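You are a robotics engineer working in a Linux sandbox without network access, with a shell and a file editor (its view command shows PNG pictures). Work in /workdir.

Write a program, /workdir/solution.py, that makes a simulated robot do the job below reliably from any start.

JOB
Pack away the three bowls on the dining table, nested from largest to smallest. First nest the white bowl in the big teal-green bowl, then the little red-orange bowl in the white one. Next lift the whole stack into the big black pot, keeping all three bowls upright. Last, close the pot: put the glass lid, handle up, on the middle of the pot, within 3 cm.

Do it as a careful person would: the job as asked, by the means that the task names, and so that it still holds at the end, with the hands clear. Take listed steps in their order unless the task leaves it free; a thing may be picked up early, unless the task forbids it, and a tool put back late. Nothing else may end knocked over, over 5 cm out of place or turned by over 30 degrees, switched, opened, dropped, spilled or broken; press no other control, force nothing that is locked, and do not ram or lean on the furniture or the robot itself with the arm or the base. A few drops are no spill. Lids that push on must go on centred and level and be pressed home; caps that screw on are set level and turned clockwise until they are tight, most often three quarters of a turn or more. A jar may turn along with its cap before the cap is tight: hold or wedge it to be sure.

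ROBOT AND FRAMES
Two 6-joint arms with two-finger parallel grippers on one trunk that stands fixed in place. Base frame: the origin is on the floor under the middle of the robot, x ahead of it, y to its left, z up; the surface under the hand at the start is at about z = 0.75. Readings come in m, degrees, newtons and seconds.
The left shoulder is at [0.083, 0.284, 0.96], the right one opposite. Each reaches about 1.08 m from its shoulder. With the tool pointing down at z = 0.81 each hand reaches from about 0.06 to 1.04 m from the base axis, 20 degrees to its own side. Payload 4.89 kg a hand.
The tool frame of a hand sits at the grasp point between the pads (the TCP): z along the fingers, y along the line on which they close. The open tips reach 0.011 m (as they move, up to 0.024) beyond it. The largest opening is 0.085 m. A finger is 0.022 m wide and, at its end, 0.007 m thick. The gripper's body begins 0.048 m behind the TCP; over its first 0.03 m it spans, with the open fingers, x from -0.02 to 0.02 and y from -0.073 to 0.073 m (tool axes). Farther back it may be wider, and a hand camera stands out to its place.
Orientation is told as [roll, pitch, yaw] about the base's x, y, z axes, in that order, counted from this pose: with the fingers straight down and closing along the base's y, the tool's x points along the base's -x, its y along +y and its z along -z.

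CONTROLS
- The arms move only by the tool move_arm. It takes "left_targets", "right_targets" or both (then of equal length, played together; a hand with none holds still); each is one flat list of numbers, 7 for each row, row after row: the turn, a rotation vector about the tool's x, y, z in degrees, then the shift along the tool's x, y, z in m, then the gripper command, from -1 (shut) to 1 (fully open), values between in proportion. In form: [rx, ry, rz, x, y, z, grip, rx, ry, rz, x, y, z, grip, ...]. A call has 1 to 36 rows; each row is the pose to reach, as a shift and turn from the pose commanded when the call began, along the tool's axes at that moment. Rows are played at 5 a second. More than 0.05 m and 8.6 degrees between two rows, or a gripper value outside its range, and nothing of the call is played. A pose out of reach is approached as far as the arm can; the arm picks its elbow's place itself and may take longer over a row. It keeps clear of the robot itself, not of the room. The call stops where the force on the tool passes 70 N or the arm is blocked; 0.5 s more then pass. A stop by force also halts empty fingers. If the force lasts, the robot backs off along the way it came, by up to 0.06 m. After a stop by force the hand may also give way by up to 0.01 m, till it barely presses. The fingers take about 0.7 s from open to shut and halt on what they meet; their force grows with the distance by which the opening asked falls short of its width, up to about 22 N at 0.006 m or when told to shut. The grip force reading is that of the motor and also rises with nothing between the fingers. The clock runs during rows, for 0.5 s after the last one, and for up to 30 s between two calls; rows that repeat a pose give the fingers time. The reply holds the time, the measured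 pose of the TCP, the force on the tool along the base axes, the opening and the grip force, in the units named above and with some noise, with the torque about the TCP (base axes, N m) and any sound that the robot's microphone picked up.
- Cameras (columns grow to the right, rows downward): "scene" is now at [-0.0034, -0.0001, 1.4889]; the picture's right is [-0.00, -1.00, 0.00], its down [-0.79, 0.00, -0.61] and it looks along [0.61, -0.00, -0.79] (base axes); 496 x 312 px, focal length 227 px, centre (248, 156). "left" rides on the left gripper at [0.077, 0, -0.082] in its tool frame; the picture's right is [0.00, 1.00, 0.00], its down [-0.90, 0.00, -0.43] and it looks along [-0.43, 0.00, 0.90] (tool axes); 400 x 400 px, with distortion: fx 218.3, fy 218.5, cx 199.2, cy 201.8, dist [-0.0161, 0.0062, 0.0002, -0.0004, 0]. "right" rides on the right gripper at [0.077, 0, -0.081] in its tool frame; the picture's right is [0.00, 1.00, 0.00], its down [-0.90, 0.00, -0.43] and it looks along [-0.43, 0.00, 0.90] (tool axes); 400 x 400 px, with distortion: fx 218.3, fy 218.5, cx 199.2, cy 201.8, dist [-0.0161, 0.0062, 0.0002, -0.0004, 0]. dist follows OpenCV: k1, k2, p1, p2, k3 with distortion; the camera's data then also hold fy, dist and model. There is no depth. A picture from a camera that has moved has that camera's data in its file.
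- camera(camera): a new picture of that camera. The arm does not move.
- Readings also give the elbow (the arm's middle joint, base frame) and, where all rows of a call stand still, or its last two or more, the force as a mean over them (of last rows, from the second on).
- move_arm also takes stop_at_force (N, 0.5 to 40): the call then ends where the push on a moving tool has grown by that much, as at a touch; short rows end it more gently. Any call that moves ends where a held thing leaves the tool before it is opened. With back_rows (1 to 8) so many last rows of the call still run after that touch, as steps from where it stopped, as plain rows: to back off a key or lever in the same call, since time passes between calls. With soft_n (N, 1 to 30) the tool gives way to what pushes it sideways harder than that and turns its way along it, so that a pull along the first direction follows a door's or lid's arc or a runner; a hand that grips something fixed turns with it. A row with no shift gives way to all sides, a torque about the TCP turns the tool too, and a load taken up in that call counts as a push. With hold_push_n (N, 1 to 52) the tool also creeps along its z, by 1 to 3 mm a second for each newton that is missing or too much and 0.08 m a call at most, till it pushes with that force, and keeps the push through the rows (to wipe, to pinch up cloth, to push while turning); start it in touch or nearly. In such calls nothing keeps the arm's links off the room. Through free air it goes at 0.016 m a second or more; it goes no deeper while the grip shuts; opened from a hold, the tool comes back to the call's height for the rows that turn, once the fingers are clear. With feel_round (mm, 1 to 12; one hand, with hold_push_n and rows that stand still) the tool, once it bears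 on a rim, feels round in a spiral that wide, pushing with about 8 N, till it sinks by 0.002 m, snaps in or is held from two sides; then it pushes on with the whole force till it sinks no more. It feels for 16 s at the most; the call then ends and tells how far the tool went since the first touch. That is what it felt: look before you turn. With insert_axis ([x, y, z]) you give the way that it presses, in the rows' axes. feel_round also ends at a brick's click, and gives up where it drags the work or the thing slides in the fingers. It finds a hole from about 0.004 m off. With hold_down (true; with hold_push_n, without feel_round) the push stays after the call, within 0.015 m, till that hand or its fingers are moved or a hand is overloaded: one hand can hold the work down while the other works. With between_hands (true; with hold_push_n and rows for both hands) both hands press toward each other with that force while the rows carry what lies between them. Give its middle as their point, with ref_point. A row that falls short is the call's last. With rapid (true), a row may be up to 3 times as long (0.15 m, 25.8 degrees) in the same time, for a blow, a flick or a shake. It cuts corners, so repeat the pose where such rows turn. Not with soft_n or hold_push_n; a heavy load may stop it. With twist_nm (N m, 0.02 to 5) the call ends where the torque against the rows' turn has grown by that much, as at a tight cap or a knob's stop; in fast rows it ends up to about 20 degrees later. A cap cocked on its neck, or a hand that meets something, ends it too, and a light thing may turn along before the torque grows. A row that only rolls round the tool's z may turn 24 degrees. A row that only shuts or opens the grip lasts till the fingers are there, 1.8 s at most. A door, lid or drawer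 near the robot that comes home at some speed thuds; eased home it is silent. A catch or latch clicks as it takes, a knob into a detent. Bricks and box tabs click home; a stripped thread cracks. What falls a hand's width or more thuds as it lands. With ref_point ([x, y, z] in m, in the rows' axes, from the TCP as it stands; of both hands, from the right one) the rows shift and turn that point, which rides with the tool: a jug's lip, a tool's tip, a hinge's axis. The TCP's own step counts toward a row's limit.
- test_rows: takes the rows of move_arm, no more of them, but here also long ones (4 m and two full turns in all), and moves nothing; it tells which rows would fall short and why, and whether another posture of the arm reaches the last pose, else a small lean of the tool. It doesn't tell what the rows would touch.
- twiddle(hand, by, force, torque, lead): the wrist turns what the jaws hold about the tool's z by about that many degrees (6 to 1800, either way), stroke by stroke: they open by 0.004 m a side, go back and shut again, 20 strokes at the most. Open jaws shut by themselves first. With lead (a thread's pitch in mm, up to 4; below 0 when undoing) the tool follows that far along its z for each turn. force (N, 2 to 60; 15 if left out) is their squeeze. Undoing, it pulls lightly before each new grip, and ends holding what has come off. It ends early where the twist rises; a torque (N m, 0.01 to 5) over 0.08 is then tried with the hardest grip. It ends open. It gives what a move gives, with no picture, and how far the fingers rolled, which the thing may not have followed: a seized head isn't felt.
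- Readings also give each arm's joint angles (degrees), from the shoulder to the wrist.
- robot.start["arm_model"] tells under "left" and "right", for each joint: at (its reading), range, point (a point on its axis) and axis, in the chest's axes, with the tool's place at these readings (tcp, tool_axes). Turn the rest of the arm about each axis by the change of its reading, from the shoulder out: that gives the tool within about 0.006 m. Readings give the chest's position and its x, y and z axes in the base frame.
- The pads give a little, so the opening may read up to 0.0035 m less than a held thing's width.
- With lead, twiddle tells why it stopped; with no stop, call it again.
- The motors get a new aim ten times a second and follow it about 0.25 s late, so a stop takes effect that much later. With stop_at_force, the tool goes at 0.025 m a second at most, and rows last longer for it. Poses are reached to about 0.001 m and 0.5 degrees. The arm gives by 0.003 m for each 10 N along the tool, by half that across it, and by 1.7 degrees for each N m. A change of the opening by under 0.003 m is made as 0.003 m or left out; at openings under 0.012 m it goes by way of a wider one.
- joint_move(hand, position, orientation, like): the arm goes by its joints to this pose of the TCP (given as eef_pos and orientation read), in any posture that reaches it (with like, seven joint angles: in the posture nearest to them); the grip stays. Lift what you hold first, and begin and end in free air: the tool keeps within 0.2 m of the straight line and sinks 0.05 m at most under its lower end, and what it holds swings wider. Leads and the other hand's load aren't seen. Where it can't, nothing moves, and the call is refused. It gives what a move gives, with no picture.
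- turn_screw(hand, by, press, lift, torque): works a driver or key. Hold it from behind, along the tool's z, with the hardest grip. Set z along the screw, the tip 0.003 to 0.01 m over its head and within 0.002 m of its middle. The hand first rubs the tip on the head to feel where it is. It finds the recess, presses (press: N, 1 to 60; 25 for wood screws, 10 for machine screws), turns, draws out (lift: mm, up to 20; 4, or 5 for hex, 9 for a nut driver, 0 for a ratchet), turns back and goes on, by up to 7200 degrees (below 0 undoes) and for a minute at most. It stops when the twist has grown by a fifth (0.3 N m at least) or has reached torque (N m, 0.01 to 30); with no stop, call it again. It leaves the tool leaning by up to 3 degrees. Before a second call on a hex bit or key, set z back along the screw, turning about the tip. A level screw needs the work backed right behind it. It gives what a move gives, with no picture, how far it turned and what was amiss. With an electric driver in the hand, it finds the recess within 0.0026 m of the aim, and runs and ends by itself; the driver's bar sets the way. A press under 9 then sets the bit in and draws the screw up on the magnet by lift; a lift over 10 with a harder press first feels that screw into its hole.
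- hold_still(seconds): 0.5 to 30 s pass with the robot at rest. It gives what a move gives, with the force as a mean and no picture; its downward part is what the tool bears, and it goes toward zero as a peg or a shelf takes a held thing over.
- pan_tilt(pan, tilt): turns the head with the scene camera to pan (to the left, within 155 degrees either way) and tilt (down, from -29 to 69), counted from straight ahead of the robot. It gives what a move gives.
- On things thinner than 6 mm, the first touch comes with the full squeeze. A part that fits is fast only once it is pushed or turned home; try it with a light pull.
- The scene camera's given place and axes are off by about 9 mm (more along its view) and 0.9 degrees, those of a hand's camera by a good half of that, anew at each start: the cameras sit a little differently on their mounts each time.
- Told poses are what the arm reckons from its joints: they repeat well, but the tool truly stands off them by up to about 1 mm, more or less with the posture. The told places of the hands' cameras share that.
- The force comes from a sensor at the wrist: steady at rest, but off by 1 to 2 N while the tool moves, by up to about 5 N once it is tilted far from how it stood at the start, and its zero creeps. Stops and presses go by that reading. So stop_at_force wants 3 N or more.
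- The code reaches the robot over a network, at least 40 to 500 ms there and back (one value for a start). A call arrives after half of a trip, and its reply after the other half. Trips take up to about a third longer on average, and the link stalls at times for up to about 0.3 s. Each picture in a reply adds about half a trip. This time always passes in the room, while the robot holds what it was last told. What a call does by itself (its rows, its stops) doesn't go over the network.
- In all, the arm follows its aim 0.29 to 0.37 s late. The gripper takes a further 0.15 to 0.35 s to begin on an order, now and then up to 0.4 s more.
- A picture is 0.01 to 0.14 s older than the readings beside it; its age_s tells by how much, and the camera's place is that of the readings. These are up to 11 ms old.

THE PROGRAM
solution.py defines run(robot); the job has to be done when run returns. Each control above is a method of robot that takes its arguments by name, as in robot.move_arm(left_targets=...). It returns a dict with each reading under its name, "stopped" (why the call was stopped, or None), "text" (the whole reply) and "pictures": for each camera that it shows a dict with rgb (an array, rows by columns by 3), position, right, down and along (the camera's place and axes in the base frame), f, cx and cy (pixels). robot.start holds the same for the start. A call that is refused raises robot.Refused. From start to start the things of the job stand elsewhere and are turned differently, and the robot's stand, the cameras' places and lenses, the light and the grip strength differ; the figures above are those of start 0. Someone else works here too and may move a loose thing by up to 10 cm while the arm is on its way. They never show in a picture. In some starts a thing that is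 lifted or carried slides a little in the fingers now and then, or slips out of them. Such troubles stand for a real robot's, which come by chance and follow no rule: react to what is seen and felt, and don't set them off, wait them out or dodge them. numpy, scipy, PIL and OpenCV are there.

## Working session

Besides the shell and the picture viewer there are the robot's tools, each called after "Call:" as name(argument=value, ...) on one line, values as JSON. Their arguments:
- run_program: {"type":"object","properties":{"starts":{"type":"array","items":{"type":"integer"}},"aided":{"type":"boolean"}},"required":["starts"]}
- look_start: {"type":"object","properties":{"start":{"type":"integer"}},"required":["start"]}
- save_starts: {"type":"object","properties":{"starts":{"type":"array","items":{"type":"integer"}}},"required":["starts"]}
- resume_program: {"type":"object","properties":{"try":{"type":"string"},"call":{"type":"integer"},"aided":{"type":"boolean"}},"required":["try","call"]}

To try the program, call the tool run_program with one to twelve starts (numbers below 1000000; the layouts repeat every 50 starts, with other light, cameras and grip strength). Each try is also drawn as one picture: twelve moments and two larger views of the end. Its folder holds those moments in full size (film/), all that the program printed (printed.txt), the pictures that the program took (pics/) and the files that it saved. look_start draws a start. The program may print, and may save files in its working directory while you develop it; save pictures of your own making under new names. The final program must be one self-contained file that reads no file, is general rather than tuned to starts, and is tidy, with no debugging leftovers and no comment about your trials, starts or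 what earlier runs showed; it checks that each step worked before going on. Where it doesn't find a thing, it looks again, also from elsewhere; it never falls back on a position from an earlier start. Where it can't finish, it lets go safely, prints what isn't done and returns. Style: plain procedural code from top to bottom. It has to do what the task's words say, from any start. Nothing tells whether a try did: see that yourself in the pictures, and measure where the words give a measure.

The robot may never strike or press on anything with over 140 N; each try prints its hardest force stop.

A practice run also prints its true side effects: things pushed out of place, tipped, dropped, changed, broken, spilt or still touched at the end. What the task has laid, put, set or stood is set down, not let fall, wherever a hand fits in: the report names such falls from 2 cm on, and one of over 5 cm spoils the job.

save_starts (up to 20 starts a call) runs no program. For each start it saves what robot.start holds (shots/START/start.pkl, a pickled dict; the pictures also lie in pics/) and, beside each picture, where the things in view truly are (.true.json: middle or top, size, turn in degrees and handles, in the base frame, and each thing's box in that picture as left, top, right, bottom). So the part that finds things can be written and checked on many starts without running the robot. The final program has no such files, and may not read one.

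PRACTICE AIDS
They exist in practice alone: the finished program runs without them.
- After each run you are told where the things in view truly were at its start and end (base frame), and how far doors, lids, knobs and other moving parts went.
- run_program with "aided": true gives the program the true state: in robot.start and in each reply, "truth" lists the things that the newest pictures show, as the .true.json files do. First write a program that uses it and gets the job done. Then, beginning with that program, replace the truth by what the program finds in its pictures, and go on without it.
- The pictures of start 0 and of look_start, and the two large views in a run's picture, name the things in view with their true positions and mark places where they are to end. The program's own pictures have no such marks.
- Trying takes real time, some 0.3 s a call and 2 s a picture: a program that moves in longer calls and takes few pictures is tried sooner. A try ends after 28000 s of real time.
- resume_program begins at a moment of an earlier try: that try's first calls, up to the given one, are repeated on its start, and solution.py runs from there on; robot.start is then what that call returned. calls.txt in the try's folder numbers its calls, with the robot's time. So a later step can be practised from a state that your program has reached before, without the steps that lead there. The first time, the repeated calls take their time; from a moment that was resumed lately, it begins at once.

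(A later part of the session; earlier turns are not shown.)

```bash
cd /workdir; sed -n 420,900p dev/core.py
```

```text
    normal = np.gradient(pixels, axis=1)[..., ::-1] * [1, -1]
    normal /= np.linalg.norm(normal, axis=2, keepdims=True) + 1e-9
    slopes = [np.gradient(view["rgb"][..., channel] / view["light"]) for channel in (0, 2)]
    score = 0
    for side in (-1, 1):
        contrast = 0
        for half in (0.006, 0.0075, 0.009):
            edge = pixels + normal * (side * half * view["focal"][0] / depth)[..., None]
            across = sum(np.abs(sample(du, edge) * normal[..., 0] + sample(dv, edge) * normal[..., 1])
                         for dv, du in slopes)
            contrast = np.maximum(contrast, across * sample(view["clear"], edge))
        score = score + np.mean(contrast / (contrast + 0.08), 1)
    return headings[score.argmax()]


# ---------------------------------------------------------------- finding things

def levels(name, point):
    """The poses in which a thing may stand at this point."""
    return [standing(name, point, height) for height in ((0, POT_HEIGHT) if name == "lid" else (0,))]


def spot_from_head(view, name):
    return spot([view], name, levels(name, (0.6, 0.0)), 0.6, (0.01, 0.02), 0.18)


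def likely_places(name):
    """Where to look: the last known place, what the head sees, and then all over the table."""
    if name in place:
        yield place[name]
    park(HANDS)
    for pan in (0, 25, -25):
        readings.update(link["robot"].pan_tilt(pan=pan, tilt=52))
        pose = spot_from_head(photograph(["scene"])[0], name)
        if pose is not None:
            yield pose
    for x, y in ((0.42, 0.3), (0.42, 0.0), (0.42, -0.3), (0.7, -0.3), (0.7, 0.0), (0.7, 0.3)):
        yield np.array([x, y])


def overhead(hand, name, point):
    """A pose within the arm's reach from which the hand's camera looks down on this point."""
    out = way(ARM_BASE[hand], point)
    position = ARM_BASE[hand] + np.clip(np.linalg.norm(out), 0.32, 0.78) * bearing(heading(out))
    return np.r_[position[:2], VIEW_HEIGHT[name], 0, 0, heading(out)]


def find(name, hand):
    """Looks down on a thing with a hand's camera, searching for it if need be. Returns the view."""
    park([other for other in HANDS if other != hand])
    opening[hand] = WIDE
    for guess in likely_places(name):
        for _ in range(3):
            travel({hand: overhead(hand, name, guess)})
            views = photograph([hand])
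            pose = spot(views, name, levels(name, guess), 0.18, LOOSE, 0.16)
            if pose is None:
                break
            if distance(pose, guess) < 0.05:
                place[name] = pose
                return views[0]
            guess = pose
    raise RuntimeError(f"the {name} rim is nowhere to be seen")


def fit_mount(views, name, poses):
    """How a hand's camera truly sits, from views of one still rim, and the worst view's misfit."""
    edges = [find_edges(view, name, pose, 2.5)[0] for view, pose in zip(views, poses)]
    spread = np.r_[[0.004] * 3, [0.008] * 3]

    def errors(trial):
        return [misfit(view, name, standing(name, trial[6:]), found, trial[:6]) for view, found in zip(views, edges)]

    trial = np.r_[mount[views[0]["camera"]], np.mean(poses, 0)[:2]]
    for loss in ("linear", "cauchy"):
        trial = least_squares(lambda x: np.concatenate([*errors(x), x[:6] / spread]), trial,
                              x_scale=0.003, loss=loss, f_scale=1.5).x
    return trial[:6], max(np.median(np.abs(error)) for error in errors(trial))


def calibrate(hand, name):
    """Measures how a hand's camera sits by looking at one thing from several sides."""
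    for _ in range(3):
        find(name, hand)
        middle, views, poses = overhead(hand, name, place[name]), [], []
        for yaw, sideways, rise in ((-80, 0.05, 0.03), (80, -0.05, 0.03), (0, 0.06, -0.02), (0, -0.06, -0.02)):
            move({hand: middle + np.r_[sideways * bearing(middle[5] + yaw + 90) + rise * UP, 0, 0, yaw]})
            view = photograph([hand])[0]
            pose = spot([view], name, [standing(name, place[name])], 0.04, LOOSE, 0.1)
            if pose is not None:
                views.append(view)
                poses.append(pose)
        if len(views) == 4:
            correction, error = fit_mount(views, name, poses)
            if error < 0.8:
                mount[hand] = correction
                return
    raise RuntimeError(f"the {hand} camera's views don't agree")


def nested(name):
    """True if the bowls down to this one sit upright in each other."""
    view = find("teal", "left")
    for outer, inner in zip(BOWLS, BOWLS[1:BOWLS.index(name) + 1]):
        rest = standing(inner, place[outer], foot_height(outer) + BOWL_FLOOR)
        pose = spot([view], inner, [rest], 0.04, LOOSE, 0.12)
        if pose is None:
            return False
        place[inner] = pose
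        if distance(pose, rest) > 0.025 or abs(pose[2] - rest[2]) > 0.012 or tilt(pose) > 12:
            return False
    return tilt(place["teal"]) < 12


# ---------------------------------------------------------------- handling things

def take(name, grasp, width, wary):
    """Closes the fingers on a thing. grasp gives the hands' poses for a pose of its rim.

    False if it has moved, if something is in the way or if the fingers come up empty.
    A wary approach also gives up when the close views don't show the thing.
    """
    before, goals = place[name], grasp(place[name])
    hands = list(goals)
    load.update(name=name, hands=hands, origin=before, angles=goals[hands[0]][3:])
    opening.update({hand: width for hand in hands})
    travel({hand: moved(goal, -0.06 * tool_axes(goal[3:])[:, 2]) for hand, goal in goals.items()})
    seen = track(photograph(hands), name, 0.12)
    if distance(before, place[name]) > 0.01 or (wary and not seen):
        return False
    if not move(grasp(place[name]), 0.004, stop_at_force=5):
        return False
    if wary and spot(photograph(hands), name, [place[name]], 0.006, KNOWN, 0.04) is None:
        return False
    grip(hands, 0)
    return all(holds(hand) for hand in hands)


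def carry(offset, step=0.025, angles=None, **options):
    """Moves the load and its known place. False once it has left the fingers."""
    name, hands = load["name"], load["hands"]
    before = np.mean([tool(hand) for hand in hands], 0)
    shift(hands, offset, step, angles, **options)
    after = np.mean([tool(hand) for hand in hands], 0)
    spin = tool_axes(after[3:]) @ tool_axes(before[3:]).T
    normal = spin @ rim_axes(place[name])[:, 2]
    place[name] = np.r_[after[:3] + spin @ (place[name][:3] - before[:3]), np.arcsin([-normal[1], normal[0]])]
    return all(holds(hand) for hand in hands)


def lift(height):
    """Raises the load until its lowest point is so high over the table, checking how it hangs."""
    name = load["name"]
    if not carry(0.025 * UP, 0.008):
        return False
    track(photograph(load["hands"]), name, 0.025, LOOSE)
    if tilt(place[name]) > 20:
        return False
    droop = (1.0 if name == "lid" else 0.5) * RIMS[name][0] * np.sin(np.radians(tilt(place[name])))
    return carry(max(0, height + droop - foot_height(name)) * UP, 0.02)


def line_up(target, offset, cameras, tolerance):
    """Brings the load over its target, going by pictures of both."""
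    name, hands = load["name"], load["hands"]
    for step in range(6):
        gap = way(place[name], place[target]) + offset
        if step > 0 and np.linalg.norm(gap) < tolerance:
            return True
        if not in_reach({hand: [moved(tool(hand), gap)] for hand in hands}) or not carry(gap):
            return False
        views = photograph(cameras)
        if len(hands) == 1:
            track(views, name, 0.025, LOOSE)
        if not track(past_load(views), target, 0.13):
            return False
    return False


def lower(height):
    """Lowers the load until it touches something. Returns how far it then is over this height."""
    while foot_height(load["name"]) > height - 0.012:
        before = foot_height(load["name"])
        held = carry(-min(0.1, before - height + 0.015) * UP, 0.003, stop_at_force=4.5)
        if readings["stopped"] or not held or foot_height(load["name"]) > before - 0.002:
            break
    return foot_height(load["name"]) - height


def let_go(play):
    """Opens the fingers by so much and draws the hands back."""
    hands = load["hands"]
    if opening[hands[0]] == 0:
        grip(hands, max(readings[hand + "_width"] for hand in hands) + play)
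    shift(hands, -0.06 * tool_axes(attitude[hands[0]])[:, 2], 0.015)
    load.clear()


def put_back():
    """Sets what is still held down where it came from, and frees the hands."""
    if not load:
        return
    name, hands = load["name"], load["hands"]
    if all(holds(hand) for hand in hands) and distance(place[name], load["origin"]) > 0.03:
        if carry(max(0, POT_HEIGHT + 0.025 - foot_height(name)) * UP):
            carry(np.zeros(3), angles=load["angles"])
            carry(way(place[name], load["origin"]))
    if any(holds(hand) for hand in hands):
        lower(0)
    let_go(0.02)


# ---------------------------------------------------------------- the bowls

def roomy(point, names):
    """True if a gripper at this point is clear of these things."""
    return all(distance(point, place[name]) > RIMS[name][0] + 0.05 for name in names)


def rim_pinch(name, pose, side, lean):
    """The pose in which the fingers straddle a bowl's wall at this bearing from its middle."""
    axes = rim_axes(pose) @ tool_axes([-lean, 0, side - 90])
    point = pose[:3] + (RIMS[name][0] - 0.001) * rim_axes(pose) @ bearing(side)
    return tool_pose(point + (0.014 if name == "red" else 0.018) * axes[:, 2], axes)


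def free_sides(name, pose):
    """The bearings from which the left hand can get at a bowl that stands in this pose."""
    others = [other for other in ("teal", "pot") if distance(pose, place[other]) > 0.08]
    sides = [side for side in (90, 125, 55, 160, 20)
             if roomy(pose[:3] + (RIMS[name][0] + 0.02) * bearing(side), others)
             and in_reach({"left": [moved(rim_pinch(name, pose, side, WALL_SLOPE), 0.12 * UP)]})]
    return sides or [90]


def passing_height(name, target):
    """How high a bowl has to go on its way: over the teal bowl, or over the pot if that is near."""
    route = np.linspace(place[name], place[target], 20)
    near_pot = min(distance(point, place["pot"]) for point in route) < RIMS["pot"][0] + RIMS[name][0] + 0.05
    return (POT_HEIGHT if near_pot else RIMS["teal"][1]) + 0.028


def set_in_bowl(name, into, side):
    """Carries the held bowl over the larger one and sets it down in there."""
    height = passing_height(name, into)
    if not lift(height) or not carry(np.zeros(3), angles=np.array([-10.0, 0, side - 90])):
        return False
    for _ in range(3):
        # A little beyond the middle, the knuckle stays clear of the teal rim.
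        if not line_up(into, -0.005 * bearing(side), ["left"], 0.004):
            return False
        gap = lower(foot_height(into) + BOWL_FLOOR)
        if not holds("left"):
            return False
        if gap < 0.016:
            let_go(0.009)
            return True
        if not lift(height):
            return False
    return False


def nest(name, into):
    for attempt in range(ATTEMPTS):
        if nested(name):
            return
        find(name, "left")
        sides = free_sides(name, place[name])
        side = sides[attempt // 2 % len(sides)]
        end_side = free_sides(name, standing(name, place[into]))[0]
        if take(name, lambda pose: {"left": rim_pinch(name, pose, side, WALL_SLOPE)}, 0.028, attempt < 3):
            set_in_bowl(name, into, end_side)
        put_back()
    if not nested(name):
        raise RuntimeError(f"the {name} bowl doesn't get into the {into} one")


# ---------------------------------------------------------------- the stack

def stack_pinch(pose, pitch, yaw):
    """Poses for both hands on opposite sides of the teal rim, shallow enough to reach far into the pot."""
    axes = tool_axes([0, pitch, yaw])
    return {hand: tool_pose(pose[:3] + rim_axes(pose) @ (side * 0.0992 * axes[:, 1] - 0.0138 * UP), axes)
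            for hand, side in zip(HANDS, (1, -1))}


def stack_angles():
    """The most upright pitch and yaw with which both hands get the stack into the pot."""
    across = way(place["teal"], place["pot"])
    across *= 1 + 0.02 / np.linalg.norm(across)
    for pitch in (0, -10, -20):
        for yaw in (0, 20, -20, 40, -40):
            goals = stack_pinch(place["teal"], pitch, yaw)
            routes = {hand: [moved(goal, 0.16 * UP), moved(goal, 0.16 * UP + across), moved(goal, across)]
                      for hand, goal in goals.items()}
            if all(roomy(goal, ["pot"]) for goal in goals.values()) and in_reach(routes):
                return pitch, yaw
    raise RuntimeError("the hands can't reach both the stack and the pot")


def set_in_pot():
    """Carries the held stack over the pot and lowers it until the knuckles meet the pot's rim."""
    if not lift(POT_HEIGHT + 0.022):
        return False
    across = tool_axes(attitude["left"])[:, 1]
    place["teal"][:3] += across * (across @ ((tool("left") + tool("right"))[:3] / 2 - place["teal"][:3]))
    if not line_up("pot", 0, HANDS, 0.004):
        return False
    if lower(POT_HEIGHT - 0.05) > 0 or not line_up("pot", 0, HANDS, 0.001):
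        return False
    for _ in range(5):
        gap = lower(POT_FLOOR)
        if not all(holds(hand) for hand in HANDS):
            return False
        if gap < 0.018:
            let_go(0.005)
            return True
        push = across @ np.add(readings["left_ft_force"], readings["right_ft_force"])
        carry(0.004 * UP + np.copysign(0.0015, push) * across)
    return False


def stack_in_pot():
    find("pot", "left")
    nest("white", "teal")
    nest("red", "white")
    return distance(place["teal"], place["pot"]) < 0.025 and foot_height("teal") < POT_FLOOR + 0.012


def stow():
    for attempt in range(ATTEMPTS):
        if stack_in_pot():
            return
        pitch, yaw = stack_angles()
        if take("teal", lambda pose: stack_pinch(pose, pitch, yaw), 0.028, attempt < 3):
            set_in_pot()
        put_back()
    if not stack_in_pot():
        raise RuntimeError("the stack doesn't get into the pot")


# ---------------------------------------------------------------- the lid

def handle_pinch(pose, pitch, yaw):
    return tool_pose(pose[:3] + 0.037 * rim_axes(pose)[:, 2], rim_axes(pose) @ tool_axes([0, pitch, yaw]))


def lid_angles(handle, end_yaw):
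    """Pitch and yaw for taking the handle such that the hand also reaches the top of the pot."""
    yaws = sorted((yaw for yaw in (handle, handle - 180) if abs(yaw) < 150), key=lambda yaw: abs(yaw - end_yaw))
    for pitch in (-20, -10, -30, 0):
        for yaw in yaws:
            goal = handle_pinch(place["lid"], pitch, yaw)
            end = handle_pinch(standing("lid", place["pot"], POT_HEIGHT + 0.04), pitch, end_yaw)
            if in_reach({"right": [goal, np.r_[goal[:2], end[2], goal[3:]], end]}):
                return pitch, yaw
    raise RuntimeError("the hand can't reach both the lid and the pot")


def set_on_pot(pitch, yaw):
    """Carries the held lid over the pot and sets it down, while the left hand's camera watches."""
    opening["left"] = WIDE
    if not lift(POT_HEIGHT + 0.03):
        return False
    travel({"left": np.r_[place["pot"][:2] + 0.24 * bearing(130)[:2], 1.08, 0, -15, -50]})
    if not carry(0.4 * way(place["lid"], place["pot"]), angles=np.array([0.0, pitch, yaw])):
        return False
    if not line_up("pot", 0, HANDS, 0.004):
        return False
    if abs(lower(POT_HEIGHT)) > 0.012 or not holds("right"):
        return False
    let_go(0.03)
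    return True


def close():
    for attempt in range(ATTEMPTS + 1):
        view = find("lid", "right")
        on_pot = abs(foot_height("lid") - POT_HEIGHT) < 0.012 and tilt(place["lid"]) < 6
        if on_pot and distance(place["lid"], place["pot"]) < 0.012:
            return
        if attempt == ATTEMPTS:
            raise RuntimeError("the lid doesn't get onto the pot")
        end_yaw = heading(way(ARM_BASE["right"], place["pot"]))
        pitch, yaw = lid_angles(handle_heading(view, place["lid"]), end_yaw)
        if take("lid", lambda pose: {"right": handle_pinch(pose, pitch, yaw)}, 0.045, attempt < 3):
            set_on_pot(pitch, end_yaw)
        put_back()


# ---------------------------------------------------------------- the job

def survey():
    """Gets a first place for every thing and calibrates the hands' cameras."""
    view = make_view("scene", link["robot"].start["pictures"]["scene"])
    for name in RIMS:
        pose = spot_from_head(view, name)
        if pose is not None:
            place[name] = pose
    calibrate("right", "lid")
    calibrate("left", "white")
    find("pot", "left")


def run(robot):
    link["robot"] = robot
    readings.update(robot.start)
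    attitude.update({hand: tool(hand)[3:] for hand in HANDS})
    to_do = ["nest the white bowl", "nest the red bowl", "lift the stack into the pot", "put the lid on the pot"]
    try:
        survey()
        nest("white", "teal")
        to_do.pop(0)
        nest("red", "white")
        to_do.pop(0)
        stow()
        to_do.pop(0)
        close()
        print("Done: the bowls are nested in the closed pot.")
    except (RuntimeError, robot.Refused) as trouble:
        print(f"Stopped, because {trouble}. Not done: {'; '.join(to_do)}.")
        put_back()
    park(HANDS)
```

```bash
cd /workdir; cat dev/harness.py; echo ------; cat dev/x1.py; echo ------; cat dev/stat.py; echo -----; cat dev/data.py; echo ----; cat tools_mont.py
```

```text
# ======================= DEV HARNESS (logging only) =======================
import pickle, traceback, time as _time
_NAMES={'white':'soup bowl','teal':'snack bowl','red':'salsa bowl','pot':'stock pot','lid':'pot lid'}
_LOG=[]; _TXT=[]; _W={}; _EV=[]
def _say(*a): _TXT.append(' '.join(str(x) for x in a))
def _f(v,n=4): return '['+' '.join(f'{x:.{n}f}' for x in v)+']'
def _where(): return '>'.join(f.name for f in traceback.extract_stack()[:-2] if f.name in _FUN and f.name not in('run','follow','move','shift','photograph'))
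def _truth(r):
    T={t['name']:t for t in r.get('truth',[]) or [] if 'centre' in t}
    for k,n in _NAMES.items():
        if n in T:
            t=T[n]
            if k in _W and (np.linalg.norm(np.array(t['centre'])-_W[k]['centre'])>0.0015 or abs(t['tilt']-_W[k]['tilt'])>1):
                _say('      TRUE',k,t['centre'],'yaw',t['yaw'],'tilt',t['tilt'],t['foot_top_z'])
                d=np.linalg.norm(np.array(t['centre'])-_W[k]['centre'])
                if d>0.012 and not any(readings[h+'_width']>0.0015 and opening[h]==0 for h in HANDS) and t['foot_top_z'][0]<0.752 and _W[k]['foot_top_z'][0]<0.752: _EV.append(f"t{readings['clock']:.0f} MOVED {k} {d:.3f}")
            _W[k]=t
    return {k:T[n] for k,n in _NAMES.items() if n in T}
class _Proxy:
    def __init__(s,robot): s._r=robot; s.Refused=robot.Refused; s.start={k:v for k,v in robot.start.items() if k!='truth'}; s.n=0
    def __getattr__(s,m):
        def call(**kw):
            s.n+=1; w=_where()
            try: r=getattr(s._r,m)(**kw)
            except Exception as e: _say('REFUSED',m,w,e); _EV.append('REFUSED '+str(e)[:100]); raise
            if m=='camera':
                c=kw['camera']; p=dict(r['pictures'][c]); p['rgb']=cv2.imencode('.png',p['rgb'])[1]; T=_truth(r)
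                _LOG.append(dict(cam=c,tag=w,n=s.n,pic=p,truth=T,known=dict(_W),mount={k:v.copy() for k,v in mount.items()},place={k:v.copy() for k,v in place.items()},load=dict(load),read={k:v for k,v in readings.items() if k not in('pictures','truth','text','arm_model')}))
                _say(f'#{s.n} pic{len(_LOG)-1} {c} {w}')
            elif m=='test_rows':
                if 'every row' not in r['text']: _say(f'#{s.n} reach',w,r['text'][:300].replace('\n',' '))
            else:
                for h in HANDS:
                    if h+'_targets' in kw: _say(f"#{s.n} t={r['clock']:.1f} {w} {h} p={r[h+'_eef_pos']} o={r[h+'_orientation']} F={r[h+'_ft_force']} T={r[h+'_wrist_torque']} w={r[h+'_width']}",('STOP '+r['stopped'][:90]) if r['stopped'] else '',*[f'{k}={v}' for k,v in r.items() if 'sound' in k or 'short' in k or 'heard' in k])
                if r['stopped'] and not ('as much as was asked' in r['stopped'] and 'lower' in w): _EV.append(f"t{r['clock']:.0f} {w}: {r['stopped'][11:70]}")
            return {k:v for k,v in r.items() if k!='truth'}
        return call
_FUN={k for k,v in list(globals().items()) if callable(v) and getattr(v,'__module__',None)==__name__ and not k.startswith('_')}
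_spot,_refine,_run,_fit_mount,_handle=spot,refine,run,fit_mount,handle_heading
_SC=[]
def refine(*a):
    r=_refine(*a); _SC.append(r); return r
def spot(views,name,guesses,span,slack,least):
    _SC.clear(); t0=_time.process_time(); p=_spot(views,name,guesses,span,slack,least); s=''
    sc=[x[1] for x in _SC if p is not None and x[0] is p] or [max([x[1] for x in _SC]+[0])]
    if p is not None:
        s=f'{_f(p[:3])} tilt {tilt(p):.1f}'
        if name in _W: t=_W[name]; s+=f" ERR {_f((p[:2]-t['centre'][:2])*1000,1)} dz {(p[2]-RIMS[name][1]-t['foot_top_z'][0])*1000:.1f} truetilt {t['tilt']}"
    else: _EV.append(f"t{readings['clock']:.0f} none:{name}@{_where().split('>')[-1]}") if 'nested' not in _where() else None
    _say(f"      spot {name} {'+'.join(v['camera'] for v in views)} span {span} geo {sc[0]:.2f} cpu {_time.process_time()-t0:.1f}",s or 'NONE')
    return p
def fit_mount(*a):
    r=_fit_mount(*a); _say('      mount',_f(r[0][:3]*1000,1),_f(np.degrees(r[0][3:]),2),round(r[1],2)); return r
def handle_heading(*a):
    r=_handle(*a); _say('      handle',r,'true',_W.get('lid',{}).get('yaw')); return r
def run(robot):
    readings.update(robot.start); _truth(robot.start)
    try: _run(_Proxy(robot))
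    except Exception: print(traceback.format_exc()[-900:]); _say(traceback.format_exc())
    finally:
        pickle.dump(_LOG,open('log.pkl','wb')); open('log.txt','w').write('\n'.join(_TXT)); print('clock',readings['clock'],'|',' | '.join(_EV)[:900])
------

# ---- experiment: one hand lets go of the stack
_N={'white':'soup bowl','teal':'snack bowl','red':'salsa bowl','pot':'stock pot','lid':'pot lid'}
TT={}
def tru(r=None):
    r=r or link['robot'].camera(camera='scene')
    for t in r['truth']:
        for k,n in _N.items():
            if t['name']==n and 'centre' in t: TT[k]=t; place[k]=standing(k,t['centre'],t['foot_top_z'][0]-0.75)
def st(): return ' '.join(f"{k[0]}{TT[k]['tilt']}" for k in BOWLS)+f" y{TT['teal']['centre'][1]:.2f} dw{distance(place['teal'],place['white']):.3f} dr{distance(place['red'],place['white']):.3f}"
def blind(name,goals):
    hands=list(goals); load.update(name=name,hands=hands,origin=place[name],angles=goals[hands[0]][3:]); opening.update({h:0.028 for h in hands})
    travel({h:moved(g,-0.06*tool_axes(g[3:])[:,2]) for h,g in goals.items()}); move(goals,0.015); grip(hands,0)
def run(robot):
    link['robot']=robot; readings.update(robot.start); attitude.update({h:tool(h)[3:] for h in HANDS}); tru(robot.start)
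    park(['right'])
    for n,into in (('white','teal'),('red','white')):
        for _ in range(4):
            blind(n,{'left':rim_pinch(n,place[n],90,14)})
            if holds('left') and carry(0.16*UP) and carry(way(place[n],place[into])-[0,0.005,0],angles=np.array([-10.,0,0])) and carry(-0.12*UP): lower(foot_height(into)+0.007)
            let_go(0.009); travel({'left':np.r_[0.45,0.5,1.0,0,0,0]}); tru()
            if distance(place[n],place[into])<0.03: break
    rng=np.random.default_rng(int(abs(robot.start['right_eef_pos'][0])*1e4)); k0=rng.integers(3)
    for k in range(7):
        depth=(0.0138,0.0198,0.0258)[(k+k0)%3]; H=(0.15,0.15,0.15,0.10,0.10,0.10,0.15)[k]
        g={h:moved(p,-(depth-0.0138)*UP-s*(depth-0.0138)*0.12*np.array([0,1,0])) for (h,p),s in zip(stack_pinch(place['teal'],0,0).items(),(1,-1))}
        blind('teal',g); y0=place['teal'][1]; gf=readings['left_grip_force']; w=(readings['left_width'],readings['right_width'])
        ok=carry(H*UP,0.02); loser='left' if y0>0.02 else 'right'; keeper='right' if loser=='left' else 'left'
        if ok: grip([loser],readings[loser+'_width']+0.004); readings.update(robot.hold_still(seconds=0.6))
        else: keeper='left' if holds('left') else 'right'
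        tru(); s=f"d{depth*1000+2:.0f} H{H} gf{gf:.0f} w{w[0]*1000:.0f}/{w[1]*1000:.0f} {'forced' if ok else 'OWN'} keep={holds(keeper)} F{readings[keeper+'_ft_force'][2]} [{st()}]"
        if holds(keeper):
            for _ in range(2):
                if not shift(HANDS,-0.09*UP,0.003,stop_at_force=13): break
            tru(); s+=f" low z{tool(keeper)[2]:.3f} [{st()}]"
        grip(HANDS,0.028); shift(HANDS,0.09*UP,0.02); load.clear(); park(HANDS); tru(); print(s,'end',st())
        if max(TT[b]['tilt'] for b in BOWLS)>10 or distance(place['teal'],place['red'])>0.04: break
------
import sys,re,glob,collections,numpy as np
D=collections.defaultdict(list)
for f in [g for a in sys.argv[1:] for g in sorted(glob.glob(f'/workdir/runs/{a}*/log.txt'))]:
    ctx=''
    for l in open(f):
        m=re.match(r'#\d+ pic\d+ \w+ (.*)',l)
        if m: ctx='>'.join([x for x in m[1].split('>') if x not in('stack_in_pot','survey')][-2:]); top=m[1].split('>')[0]
        m=re.match(r'\s+spot (\w+) (\S+) span (\S+) geo (\S+) cpu \S+ (.*)',l)
        if m:
            e=re.search(r'tilt (\S+) ERR \[(\S+) (\S+)\] dz (\S+) truetilt (\S+)',m[5])
            D[(m[1],ctx if m[2]!='scene' else '',m[2],m[3])].append((float(m[4]),*([float(x) for x in e.groups()] if e else [np.nan]*5),'NONE' in m[5]))
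for k in sorted(D):
    a=np.array(D[k]); ok=a[a[:,-1]==0]; no=a[a[:,-1]==1]
    s=f'{k[0]:5s} {k[1]:24s} {k[2]:10s} {k[3]:5s} n={len(ok):3d}'
    if len(ok): s+=f' geo {ok[:,0].min():.2f}/{np.median(ok[:,0]):.2f} ex {np.nanmean(ok[:,2]):4.1f}/{np.nanmax(abs(ok[:,2])):4.1f} ey {np.nanmean(ok[:,3]):4.1f}/{np.nanmax(abs(ok[:,3])):4.1f} dz {np.nanmin(ok[:,4]):4.1f}..{np.nanmax(ok[:,4]):4.1f} dtilt {np.nanmax(abs(ok[:,1]-ok[:,5])):.1f}'
    if len(no): s+=f' NONE {len(no)} max {no[:,0].max():.2f}'
    print(s)
-----
import pickle,cv2,numpy as np,glob,json,sys
sys.path.insert(0,'/workdir')
from tools_mont import mont
def load(run):
    L=pickle.load(open(f'/workdir/runs/{run}/log.pkl','rb'))
    for e in L:
        if 'pic' in e: e['pic']['rgb']=cv2.imdecode(e['pic']['rgb'],1)
    return L
----
import sys,cv2,numpy as np
def mont(files,out,cols,scale=1.0,labels=None):
    ims=[cv2.imread(f) if isinstance(f,str) else f for f in files]
    ims=[cv2.resize(i,None,fx=scale,fy=scale,interpolation=cv2.INTER_CUBIC if scale>1 else cv2.INTER_AREA) for i in ims]
    h=max(i.shape[0] for i in ims);w=max(i.shape[1] for i in ims)
    rows=(len(ims)+cols-1)//cols
    M=np.zeros((rows*h,cols*w,3),np.uint8)
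    for k,i in enumerate(ims):
        y,x=k//cols*h,k%cols*w
        M[y:y+i.shape[0],x:x+i.shape[1]]=i
        if labels: cv2.putText(M,str(labels[k]),(x+3,y+14),0,0.5,(0,255,255),1,cv2.LINE_AA)
    cv2.imwrite(out,M)
```

```bash
cd /workdir; for d in runs/008_*; do echo $d; cat $d/printed.txt | cut -c1-220; done; ls runs/008_start2 runs/007_start0
```

```text
runs/008_start10
d22 H0.15 gf39 w11/12 OWN keep=True F-10.0 [t28 w27 r25 y0.06 dw0.014 dr0.012] low z0.889 [t18 w17 r16 y0.05 dw0.015 dr0.014] end t0 w0 r0 y0.07 dw0.013 dr0.012
d28 H0.15 gf39 w11/15 OWN keep=True F-6.6 [t32 w31 r30 y0.03 dw0.018 dr0.012] low z0.897 [t25 w25 r23 y0.04 dw0.019 dr0.012] end t0 w0 r0 y0.01 dw0.004 dr0.008
d16 H0.15 gf39 w7/7 forced keep=False F-0.3 [t0 w0 r0 y0.25 dw0.012 dr0.013] end t0 w0 r0 y0.25 dw0.012 dr0.013
d22 H0.1 gf38 w8/8 forced keep=True F-10.3 [t34 w19 r19 y0.21 dw0.022 dr0.012] low z0.852 [t1 w1 r1 y0.25 dw0.012 dr0.012] end t0 w0 r0 y0.25 dw0.009 dr0.011
d28 H0.1 gf39 w9/10 forced keep=True F-10.1 [t20 w6 r5 y0.23 dw0.024 dr0.015] low z0.870 [t12 w12 r12 y0.24 dw0.014 dr0.013] end t0 w0 r0 y0.23 dw0.015 dr0.013
d16 H0.1 gf39 w6/7 forced keep=True F-1.3 [t47 w43 r39 y0.16 dw0.012 dr0.011] low z0.945 [t47 w43 r39 y0.16 dw0.012 dr0.011] end t0 w0 r0 y0.11 dw0.013 dr0.011
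d22 H0.15 gf39 w12/8 forced keep=False F0.0 [t0 w0 r0 y-0.07 dw0.002 dr0.011] end t0 w0 r0 y-0.07 dw0.002 dr0.011
runs/008_start2
d28 H0.15 gf43 w13/12 forced keep=True F-9.6 [t21 w19 r18 y0.01 dw0.015 dr0.014] low z0.882 [t16 w14 r13 y0.01 dw0.016 dr0.014] end t0 w0 r0 y-0.00 dw0.014 dr0.013
d16 H0.15 gf44 w8/7 forced keep=True F-9.9 [t54 w45 r43 y0.07 dw0.013 dr0.010] low z0.959 [t54 w45 r42 y0.07 dw0.014 dr0.009] end t0 w0 r0 y0.13 dw0.016 dr0.013
d22 H0.15 gf43 w12/8 forced keep=True F-9.7 [t31 w12 r10 y0.10 dw0.026 dr0.015] low z0.881 [t13 w7 r7 y0.12 dw0.028 dr0.015] end t0 w0 r0 y0.11 dw0.001 dr0.002
d28 H0.1 gf43 w9/10 forced keep=True F-9.5 [t19 w15 r13 y0.09 dw0.019 dr0.015] low z0.872 [t13 w8 r7 y0.10 dw0.020 dr0.015] end t0 w0 r0 y0.09 dw0.010 dr0.014
d16 H0.1 gf44 w7/7 forced keep=True F-9.0 [t47 w15 r15 y0.02 dw0.030 dr0.014] low z0.940 [t45 w14 r13 y0.03 dw0.031 dr0.014] end t0 w0 r0 y-0.02 dw0.007 dr0.014
d22 H0.1 gf44 w8/8 forced keep=True F-10.0 [t31 w20 r18 y0.01 dw0.022 dr0.013] low z0.885 [t15 w15 r15 y-0.01 dw0.014 dr0.013] end t0 w0 r0 y0.00 dw0.015 dr0.013
d28 H0.15 gf44 w9/13 forced keep=True F-9.6 [t20 w10 r9 y0.02 dw0.022 dr0.014] low z0.880 [t16 w16 r16 y0.02 dw0.015 dr0.013] end t0 w0 r0 y0.03 dw0.014 dr0.014
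runs/008_start4
d22 H0.15 gf25 w12/12 forced keep=False F-0.3 [t5 w5 r5 y-0.13 dw0.015 dr0.001] end t5 w5 r5 y-0.13 dw0.015 dr0.001
d28 H0.15 gf25 w13/16 forced keep=True F-10.0 [t33 w29 r26 y-0.10 dw0.016 dr0.013] low z0.881 [t18 w14 r12 y-0.11 dw0.019 dr0.016] end t0 w0 r0 y-0.10 dw0.010 dr0.003
d16 H0.15 gf25 w7/7 forced keep=False F-0.5 [t0 w0 r0 y0.18 dw0.016 dr0.012] end t0 w0 r0 y0.18 dw0.016 dr0.012
d22 H0.1 gf24 w11/8 forced keep=True F-9.3 [t47 w46 r43 y0.12 dw0.008 dr0.011] low z0.929 [t41 w40 r37 y0.13 dw0.010 dr0.012] end t0 w0 r0 y0.09 dw0.016 dr0.013
d28 H0.1 gf25 w10/9 forced keep=True F-9.5 [t44 w43 r40 y0.04 dw0.011 dr0.010] low z0.922 [t38 w37 r34 y0.05 dw0.012 dr0.012] end t0 w0 r0 y0.01 dw0.005 dr0.010
d16 H0.1 gf25 w7/7 forced keep=True F-9.0 [t51 w46 r37 y0.07 dw0.013 dr0.013] low z0.946 [t50 w45 r37 y0.07 dw0.013 dr0.012] end t0 w0 r0 y0.13 dw0.016 dr0.004
d22 H0.15 gf25 w12/8 forced keep=False F0.0 [t0 w0 r0 y-0.09 dw0.016 dr0.009] end t0 w0 r0 y-0.09 dw0.016 dr0.009
runs/008_start5
d22 H0.15 gf43 w9/8 forced keep=True F-9.6 [t46 w37 r34 y0.01 dw0.015 dr0.012] low z0.931 [t39 w30 r27 y0.02 dw0.016 dr0.014] end t0 w0 r0 y-0.02 dw0.004 dr0.002
d28 H0.15 gf42 w9/9 forced keep=True F-10.4 [t19 w17 r15 y-0.01 dw0.016 dr0.016] low z0.875 [t14 w13 r10 y-0.01 dw0.016 dr0.016] end t0 w0 r0 y0.00 dw0.016 dr0.013
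d16 H0.15 gf43 w6/6 forced keep=False F-0.2 [t0 w0 r0 y0.25 dw0.016 dr0.004] end t0 w0 r0 y0.25 dw0.016 dr0.004
d22 H0.1 gf42 w8/8 forced keep=True F-10.7 [t40 w19 r19 y0.20 dw0.026 dr0.011] low z0.890 [t17 w7 r7 y0.23 dw0.029 dr0.014] end t0 w0 r0 y0.21 dw0.012 dr0.015
d28 H0.1 gf43 w9/9 OWN keep=True F-10.0 [t18 w18 r16 y0.20 dw0.014 dr0.014] low z0.874 [t15 w15 r14 y0.20 dw0.015 dr0.014] end t0 w0 r0 y0.18 dw0.015 dr0.012
d16 H0.1 gf43 w6/6 OWN keep=True F-9.5 [t47 w34 r32 y0.12 dw0.017 dr0.011] low z0.932 [t41 w29 r27 y0.13 dw0.019 dr0.012] end t0 w0 r0 y0.09 dw0.000 dr0.003
d22 H0.15 gf43 w8/8 OWN keep=True F-9.9 [t33 w8 r8 y0.13 dw0.030 dr0.013] low z0.914 [t32 w7 r7 y0.13 dw0.030 dr0.013] end t0 w0 r0 y0.16 dw0.010 dr0.014
runs/008_start6
d16 H0.15 gf27 w10/10 forced keep=False F-0.2 [t0 w0 r0 y-0.15 dw0.011 dr0.009] end t0 w0 r0 y-0.15 dw0.011 dr0.009
d22 H0.15 gf27 w12/11 forced keep=False F0.3 [t0 w0 r0 y0.07 dw0.002 dr0.009] end t0 w0 r0 y0.07 dw0.002 dr0.009
d28 H0.15 gf27 w13/13 forced keep=False F-0.3 [t0 w0 r0 y-0.10 dw0.009 dr0.009] end t0 w0 r0 y-0.10 dw0.009 dr0.009
d16 H0.1 gf28 w9/9 forced keep=True F-9.2 [t48 w43 r40 y-0.04 dw0.013 dr0.010] low z0.945 [t47 w42 r39 y-0.04 dw0.012 dr0.011] end t0 w0 r0 y0.01 dw0.011 dr0.003
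d22 H0.1 gf27 w8/8 forced keep=True F-9.3 [t46 w43 r40 y0.07 dw0.011 dr0.010] low z0.929 [t41 w38 r35 y0.06 dw0.012 dr0.012] end t0 w0 r0 y0.10 dw0.006 dr0.007
d28 H0.1 gf27 w10/10 forced keep=True F-9.7 [t41 w38 r36 y0.06 dw0.013 dr0.011] low z0.921 [t39 w36 r34 y0.06 dw0.013 dr0.012] end t0 w0 r0 y0.02 dw0.013 dr0.010
d16 H0.15 gf26 w7/7 forced keep=False F-0.1 [t0 w0 r0 y0.26 dw0.013 dr0.009] end t0 w0 r0 y0.26 dw0.013 dr0.009
runs/007_start0:
calls.txt
film
film.png
log.pkl
log.txt
pics
printed.txt
solution.py

runs/008_start2:
calls.txt
film
film.png
pics
printed.txt
solution.py
```

```bash
cd /workdir; python3 dev/stat.py 007; for d in runs/007_*; do echo $d; cat $d/printed.txt | cut -c1-600; done
```

```text
lid                            scene      0.6   n=  6 geo 0.39/0.45 ex  0.0/ 9.6 ey  6.9/19.7 dz -8.7..12.0 dtilt 0.7
lid   calibrate                right      0.04  n= 24 geo 0.41/0.46 ex -0.8/ 8.8 ey  1.2/ 9.0 dz -4.4.. 6.7 dtilt 1.2
lid   calibrate>find           right      0.18  n=  6 geo 0.45/0.47 ex -1.5/ 8.8 ey  1.7/ 8.9 dz -3.5.. 6.4 dtilt 0.7
lid   close>find               right      0.18  n= 13 geo 0.37/0.44 ex  0.2/ 2.3 ey  0.2/ 1.7 dz -0.3.. 1.0 dtilt 0.8
lid   close>take               right      0.006 n=  7 geo 0.05/0.08 ex  0.9/ 3.0 ey  1.1/ 3.2 dz -0.0.. 1.0 dtilt 0.6
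lid   close>take               right      0.12  n=  7 geo 0.20/0.31 ex  0.3/ 2.0 ey  1.1/ 2.1 dz -0.1.. 0.7 dtilt 0.6
lid   set_on_pot>lift          right      0.025 n=  7 geo 0.07/0.08 ex -2.7/ 9.1 ey  3.4/ 6.5 dz -1.6.. 3.2 dtilt 2.6
lid   set_on_pot>line_up       left+right 0.025 n=  9 geo 0.18/0.27 ex -0.1/ 1.9 ey  0.5/ 1.5 dz -0.2.. 5.9 dtilt 0.6
pot                            scene      0.6   n=  6 geo 0.40/0.46 ex -1.1/12.4 ey  6.4/19.2 dz -9.8.. 9.8 dtilt 0.6
pot   find                     left       0.18  n=  6 geo 0.44/0.46 ex  0.2/ 1.7 ey  0.0/ 1.4 dz -1.3..-0.2 dtilt 0.6
pot   set_in_pot>line_up       left+right 0.13  n= 12 geo 0.28/0.35 ex  0.0/ 1.0 ey  0.2/ 1.8 dz -1.9.. 0.2 dtilt 0.7
pot   set_on_pot>line_up       left+right 0.13  n=  9 geo 0.26/0.28 ex -0.2/ 1.6 ey  0.4/ 1.1 dz -1.5.. 0.1 dtilt 0.3
pot   stow>find                left       0.18  n= 16 geo 0.41/0.44 ex  0.1/ 1.6 ey  0.1/ 1.6 dz -1.4.. 0.1 dtilt 0.8
red                            scene      0.6   n=  6 geo 0.37/0.45 ex -5.1/20.2 ey  3.8/16.6 dz -1.9..-0.0 dtilt 2.0
red   nest>find                left       0.18  n=  6 geo 0.35/0.42 ex -0.0/ 1.3 ey -1.0/ 2.3 dz -0.2.. 2.9 dtilt 1.8
red   nest>take                left       0.006 n=  6 geo 0.26/0.29 ex  0.9/ 2.4 ey -1.9/ 2.7 dz -0.5.. 1.4 dtilt 1.8
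red   nest>take                left       0.12  n=  6 geo 0.32/0.37 ex -0.2/ 1.7 ey -1.3/ 1.9 dz -0.7.. 2.2 dtilt 1.8
red   nested>find              left       0.04  n= 22 geo 0.39/0.43 ex  0.3/ 2.3 ey -0.1/ 1.5 dz -3.4..-0.5 dtilt 1.0 NONE 6 max 0.04
red   set_in_bowl>lift         left       0.025 n=  6 geo 0.23/0.28 ex  0.1/ 2.8 ey -2.0/ 3.2 dz  0.8.. 4.5 dtilt 1.3
red   set_in_bowl>line_up      left       0.025 n=  6 geo 0.27/0.34 ex -0.3/ 4.2 ey -2.1/ 4.8 dz  3.8..10.1 dtilt 1.1
teal                           scene      0.6   n=  6 geo 0.41/0.45 ex -1.7/10.6 ey  5.0/12.5 dz -6.6.. 8.8 dtilt 0.4
teal  nested>find              left       0.18  n= 61 geo 0.30/0.38 ex  0.6/ 4.4 ey  0.1/ 2.2 dz -3.5.. 1.1 dtilt 2.7
teal  set_in_bowl>line_up      left       0.13  n=  6 geo 0.20/0.22 ex  0.5/ 1.8 ey  0.2/ 1.2 dz  0.0.. 0.9 dtilt 1.5
teal  set_in_pot>lift          left+right 0.025 n=  8 geo 0.24/0.29 ex  0.6/ 1.9 ey  0.1/ 1.1 dz -1.0.. 1.9 dtilt 2.0
teal  stow>take                left+right 0.006 n=  9 geo 0.27/0.37 ex  0.2/ 1.5 ey  0.4/ 1.5 dz  0.1.. 0.9 dtilt 1.5
teal  stow>take                left+right 0.12  n= 10 geo 0.20/0.32 ex  0.4/ 1.7 ey  0.3/ 1.2 dz  0.1.. 1.3 dtilt 1.5
white                          scene      0.6   n=  6 geo 0.42/0.48 ex -3.4/16.5 ey  3.6/11.8 dz -2.3.. 9.1 dtilt 0.1
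white calibrate                left       0.04  n= 24 geo 0.45/0.49 ex  0.3/ 7.1 ey  0.3/ 9.4 dz -9.6..11.3 dtilt 1.3
white calibrate>find           left       0.18  n=  6 geo 0.47/0.48 ex  0.5/ 7.5 ey  0.3/ 6.3 dz -9.0..10.8 dtilt 0.6
white nest>find                left       0.18  n=  9 geo 0.46/0.48 ex -0.1/ 1.5 ey  0.2/ 0.9 dz -0.2.. 0.6 dtilt 0.4
white nest>take                left       0.006 n=  7 geo 0.21/0.26 ex  0.0/ 1.7 ey  0.2/ 1.2 dz -0.3.. 0.7 dtilt 0.4
white nest>take                left       0.12  n=  9 geo 0.23/0.46 ex -1.2/ 8.0 ey  0.7/ 5.3 dz -0.5.. 0.6 dtilt 0.4
white nested>find              left       0.04  n= 50 geo 0.44/0.47 ex  0.1/ 2.6 ey  0.0/ 1.5 dz -2.2.. 0.0 dtilt 1.0 NONE 9 max 0.07
white set_in_bowl>lift         left       0.025 n=  7 geo 0.18/0.22 ex  0.1/ 2.6 ey -1.1/ 6.8 dz  2.6.. 8.0 dtilt 1.6
white set_in_bowl>line_up      left       0.025 n=  5 geo 0.18/0.23 ex -0.1/ 1.5 ey -3.0/ 4.7 dz  9.6..13.7 dtilt 0.4 NONE 1 max 0.05
white set_in_bowl>line_up      left       0.13  n=  6 geo 0.39/0.48 ex  0.0/ 2.0 ey  0.2/ 1.0 dz -1.3..-0.3 dtilt 0.6
runs/007_start0
Done: the bowls are nested in the closed pot.
clock 290.8 | t69 MOVED white 0.062
runs/007_start2
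Done: the bowls are nested in the closed pot.
clock 269.1 | t63 MOVED white 0.092
runs/007_start3
Done: the bowls are nested in the closed pot.
clock 390.1 | t179 stow>set_in_pot>lift>carry: row 5 (right hand): the held thing left the tool; the comma | t218 stow>set_in_pot>lift>carry: row 5 (left hand): the held thing left the tool; the comman | t233 MOVED teal 0.013 | t254 stow>set_in_pot>lift>carry: row 5 (left hand): the held thing left the tool; the comman | t268 MOVED teal 0.018
runs/007_start5
Done: the bowls are nested in the closed pot.
clock 275.5 | 
runs/007_start6
Done: the bowls are nested in the closed pot.
clock 271.3 | t83 none:white@track
runs/007_start7
Done: the bowls are nested in the closed pot.
clock 360.9 | t76 nest>set_in_bowl>lift>carry: row 5 (left hand): the held thing left the tool; the comman | t199 stow>set_in_pot>lift>carry: row 7 (left hand): the held thing left the tool; the comman | t299 close>set_on_pot>lift>carry: row 7 (right hand): the held thing left the tool; the comma
```

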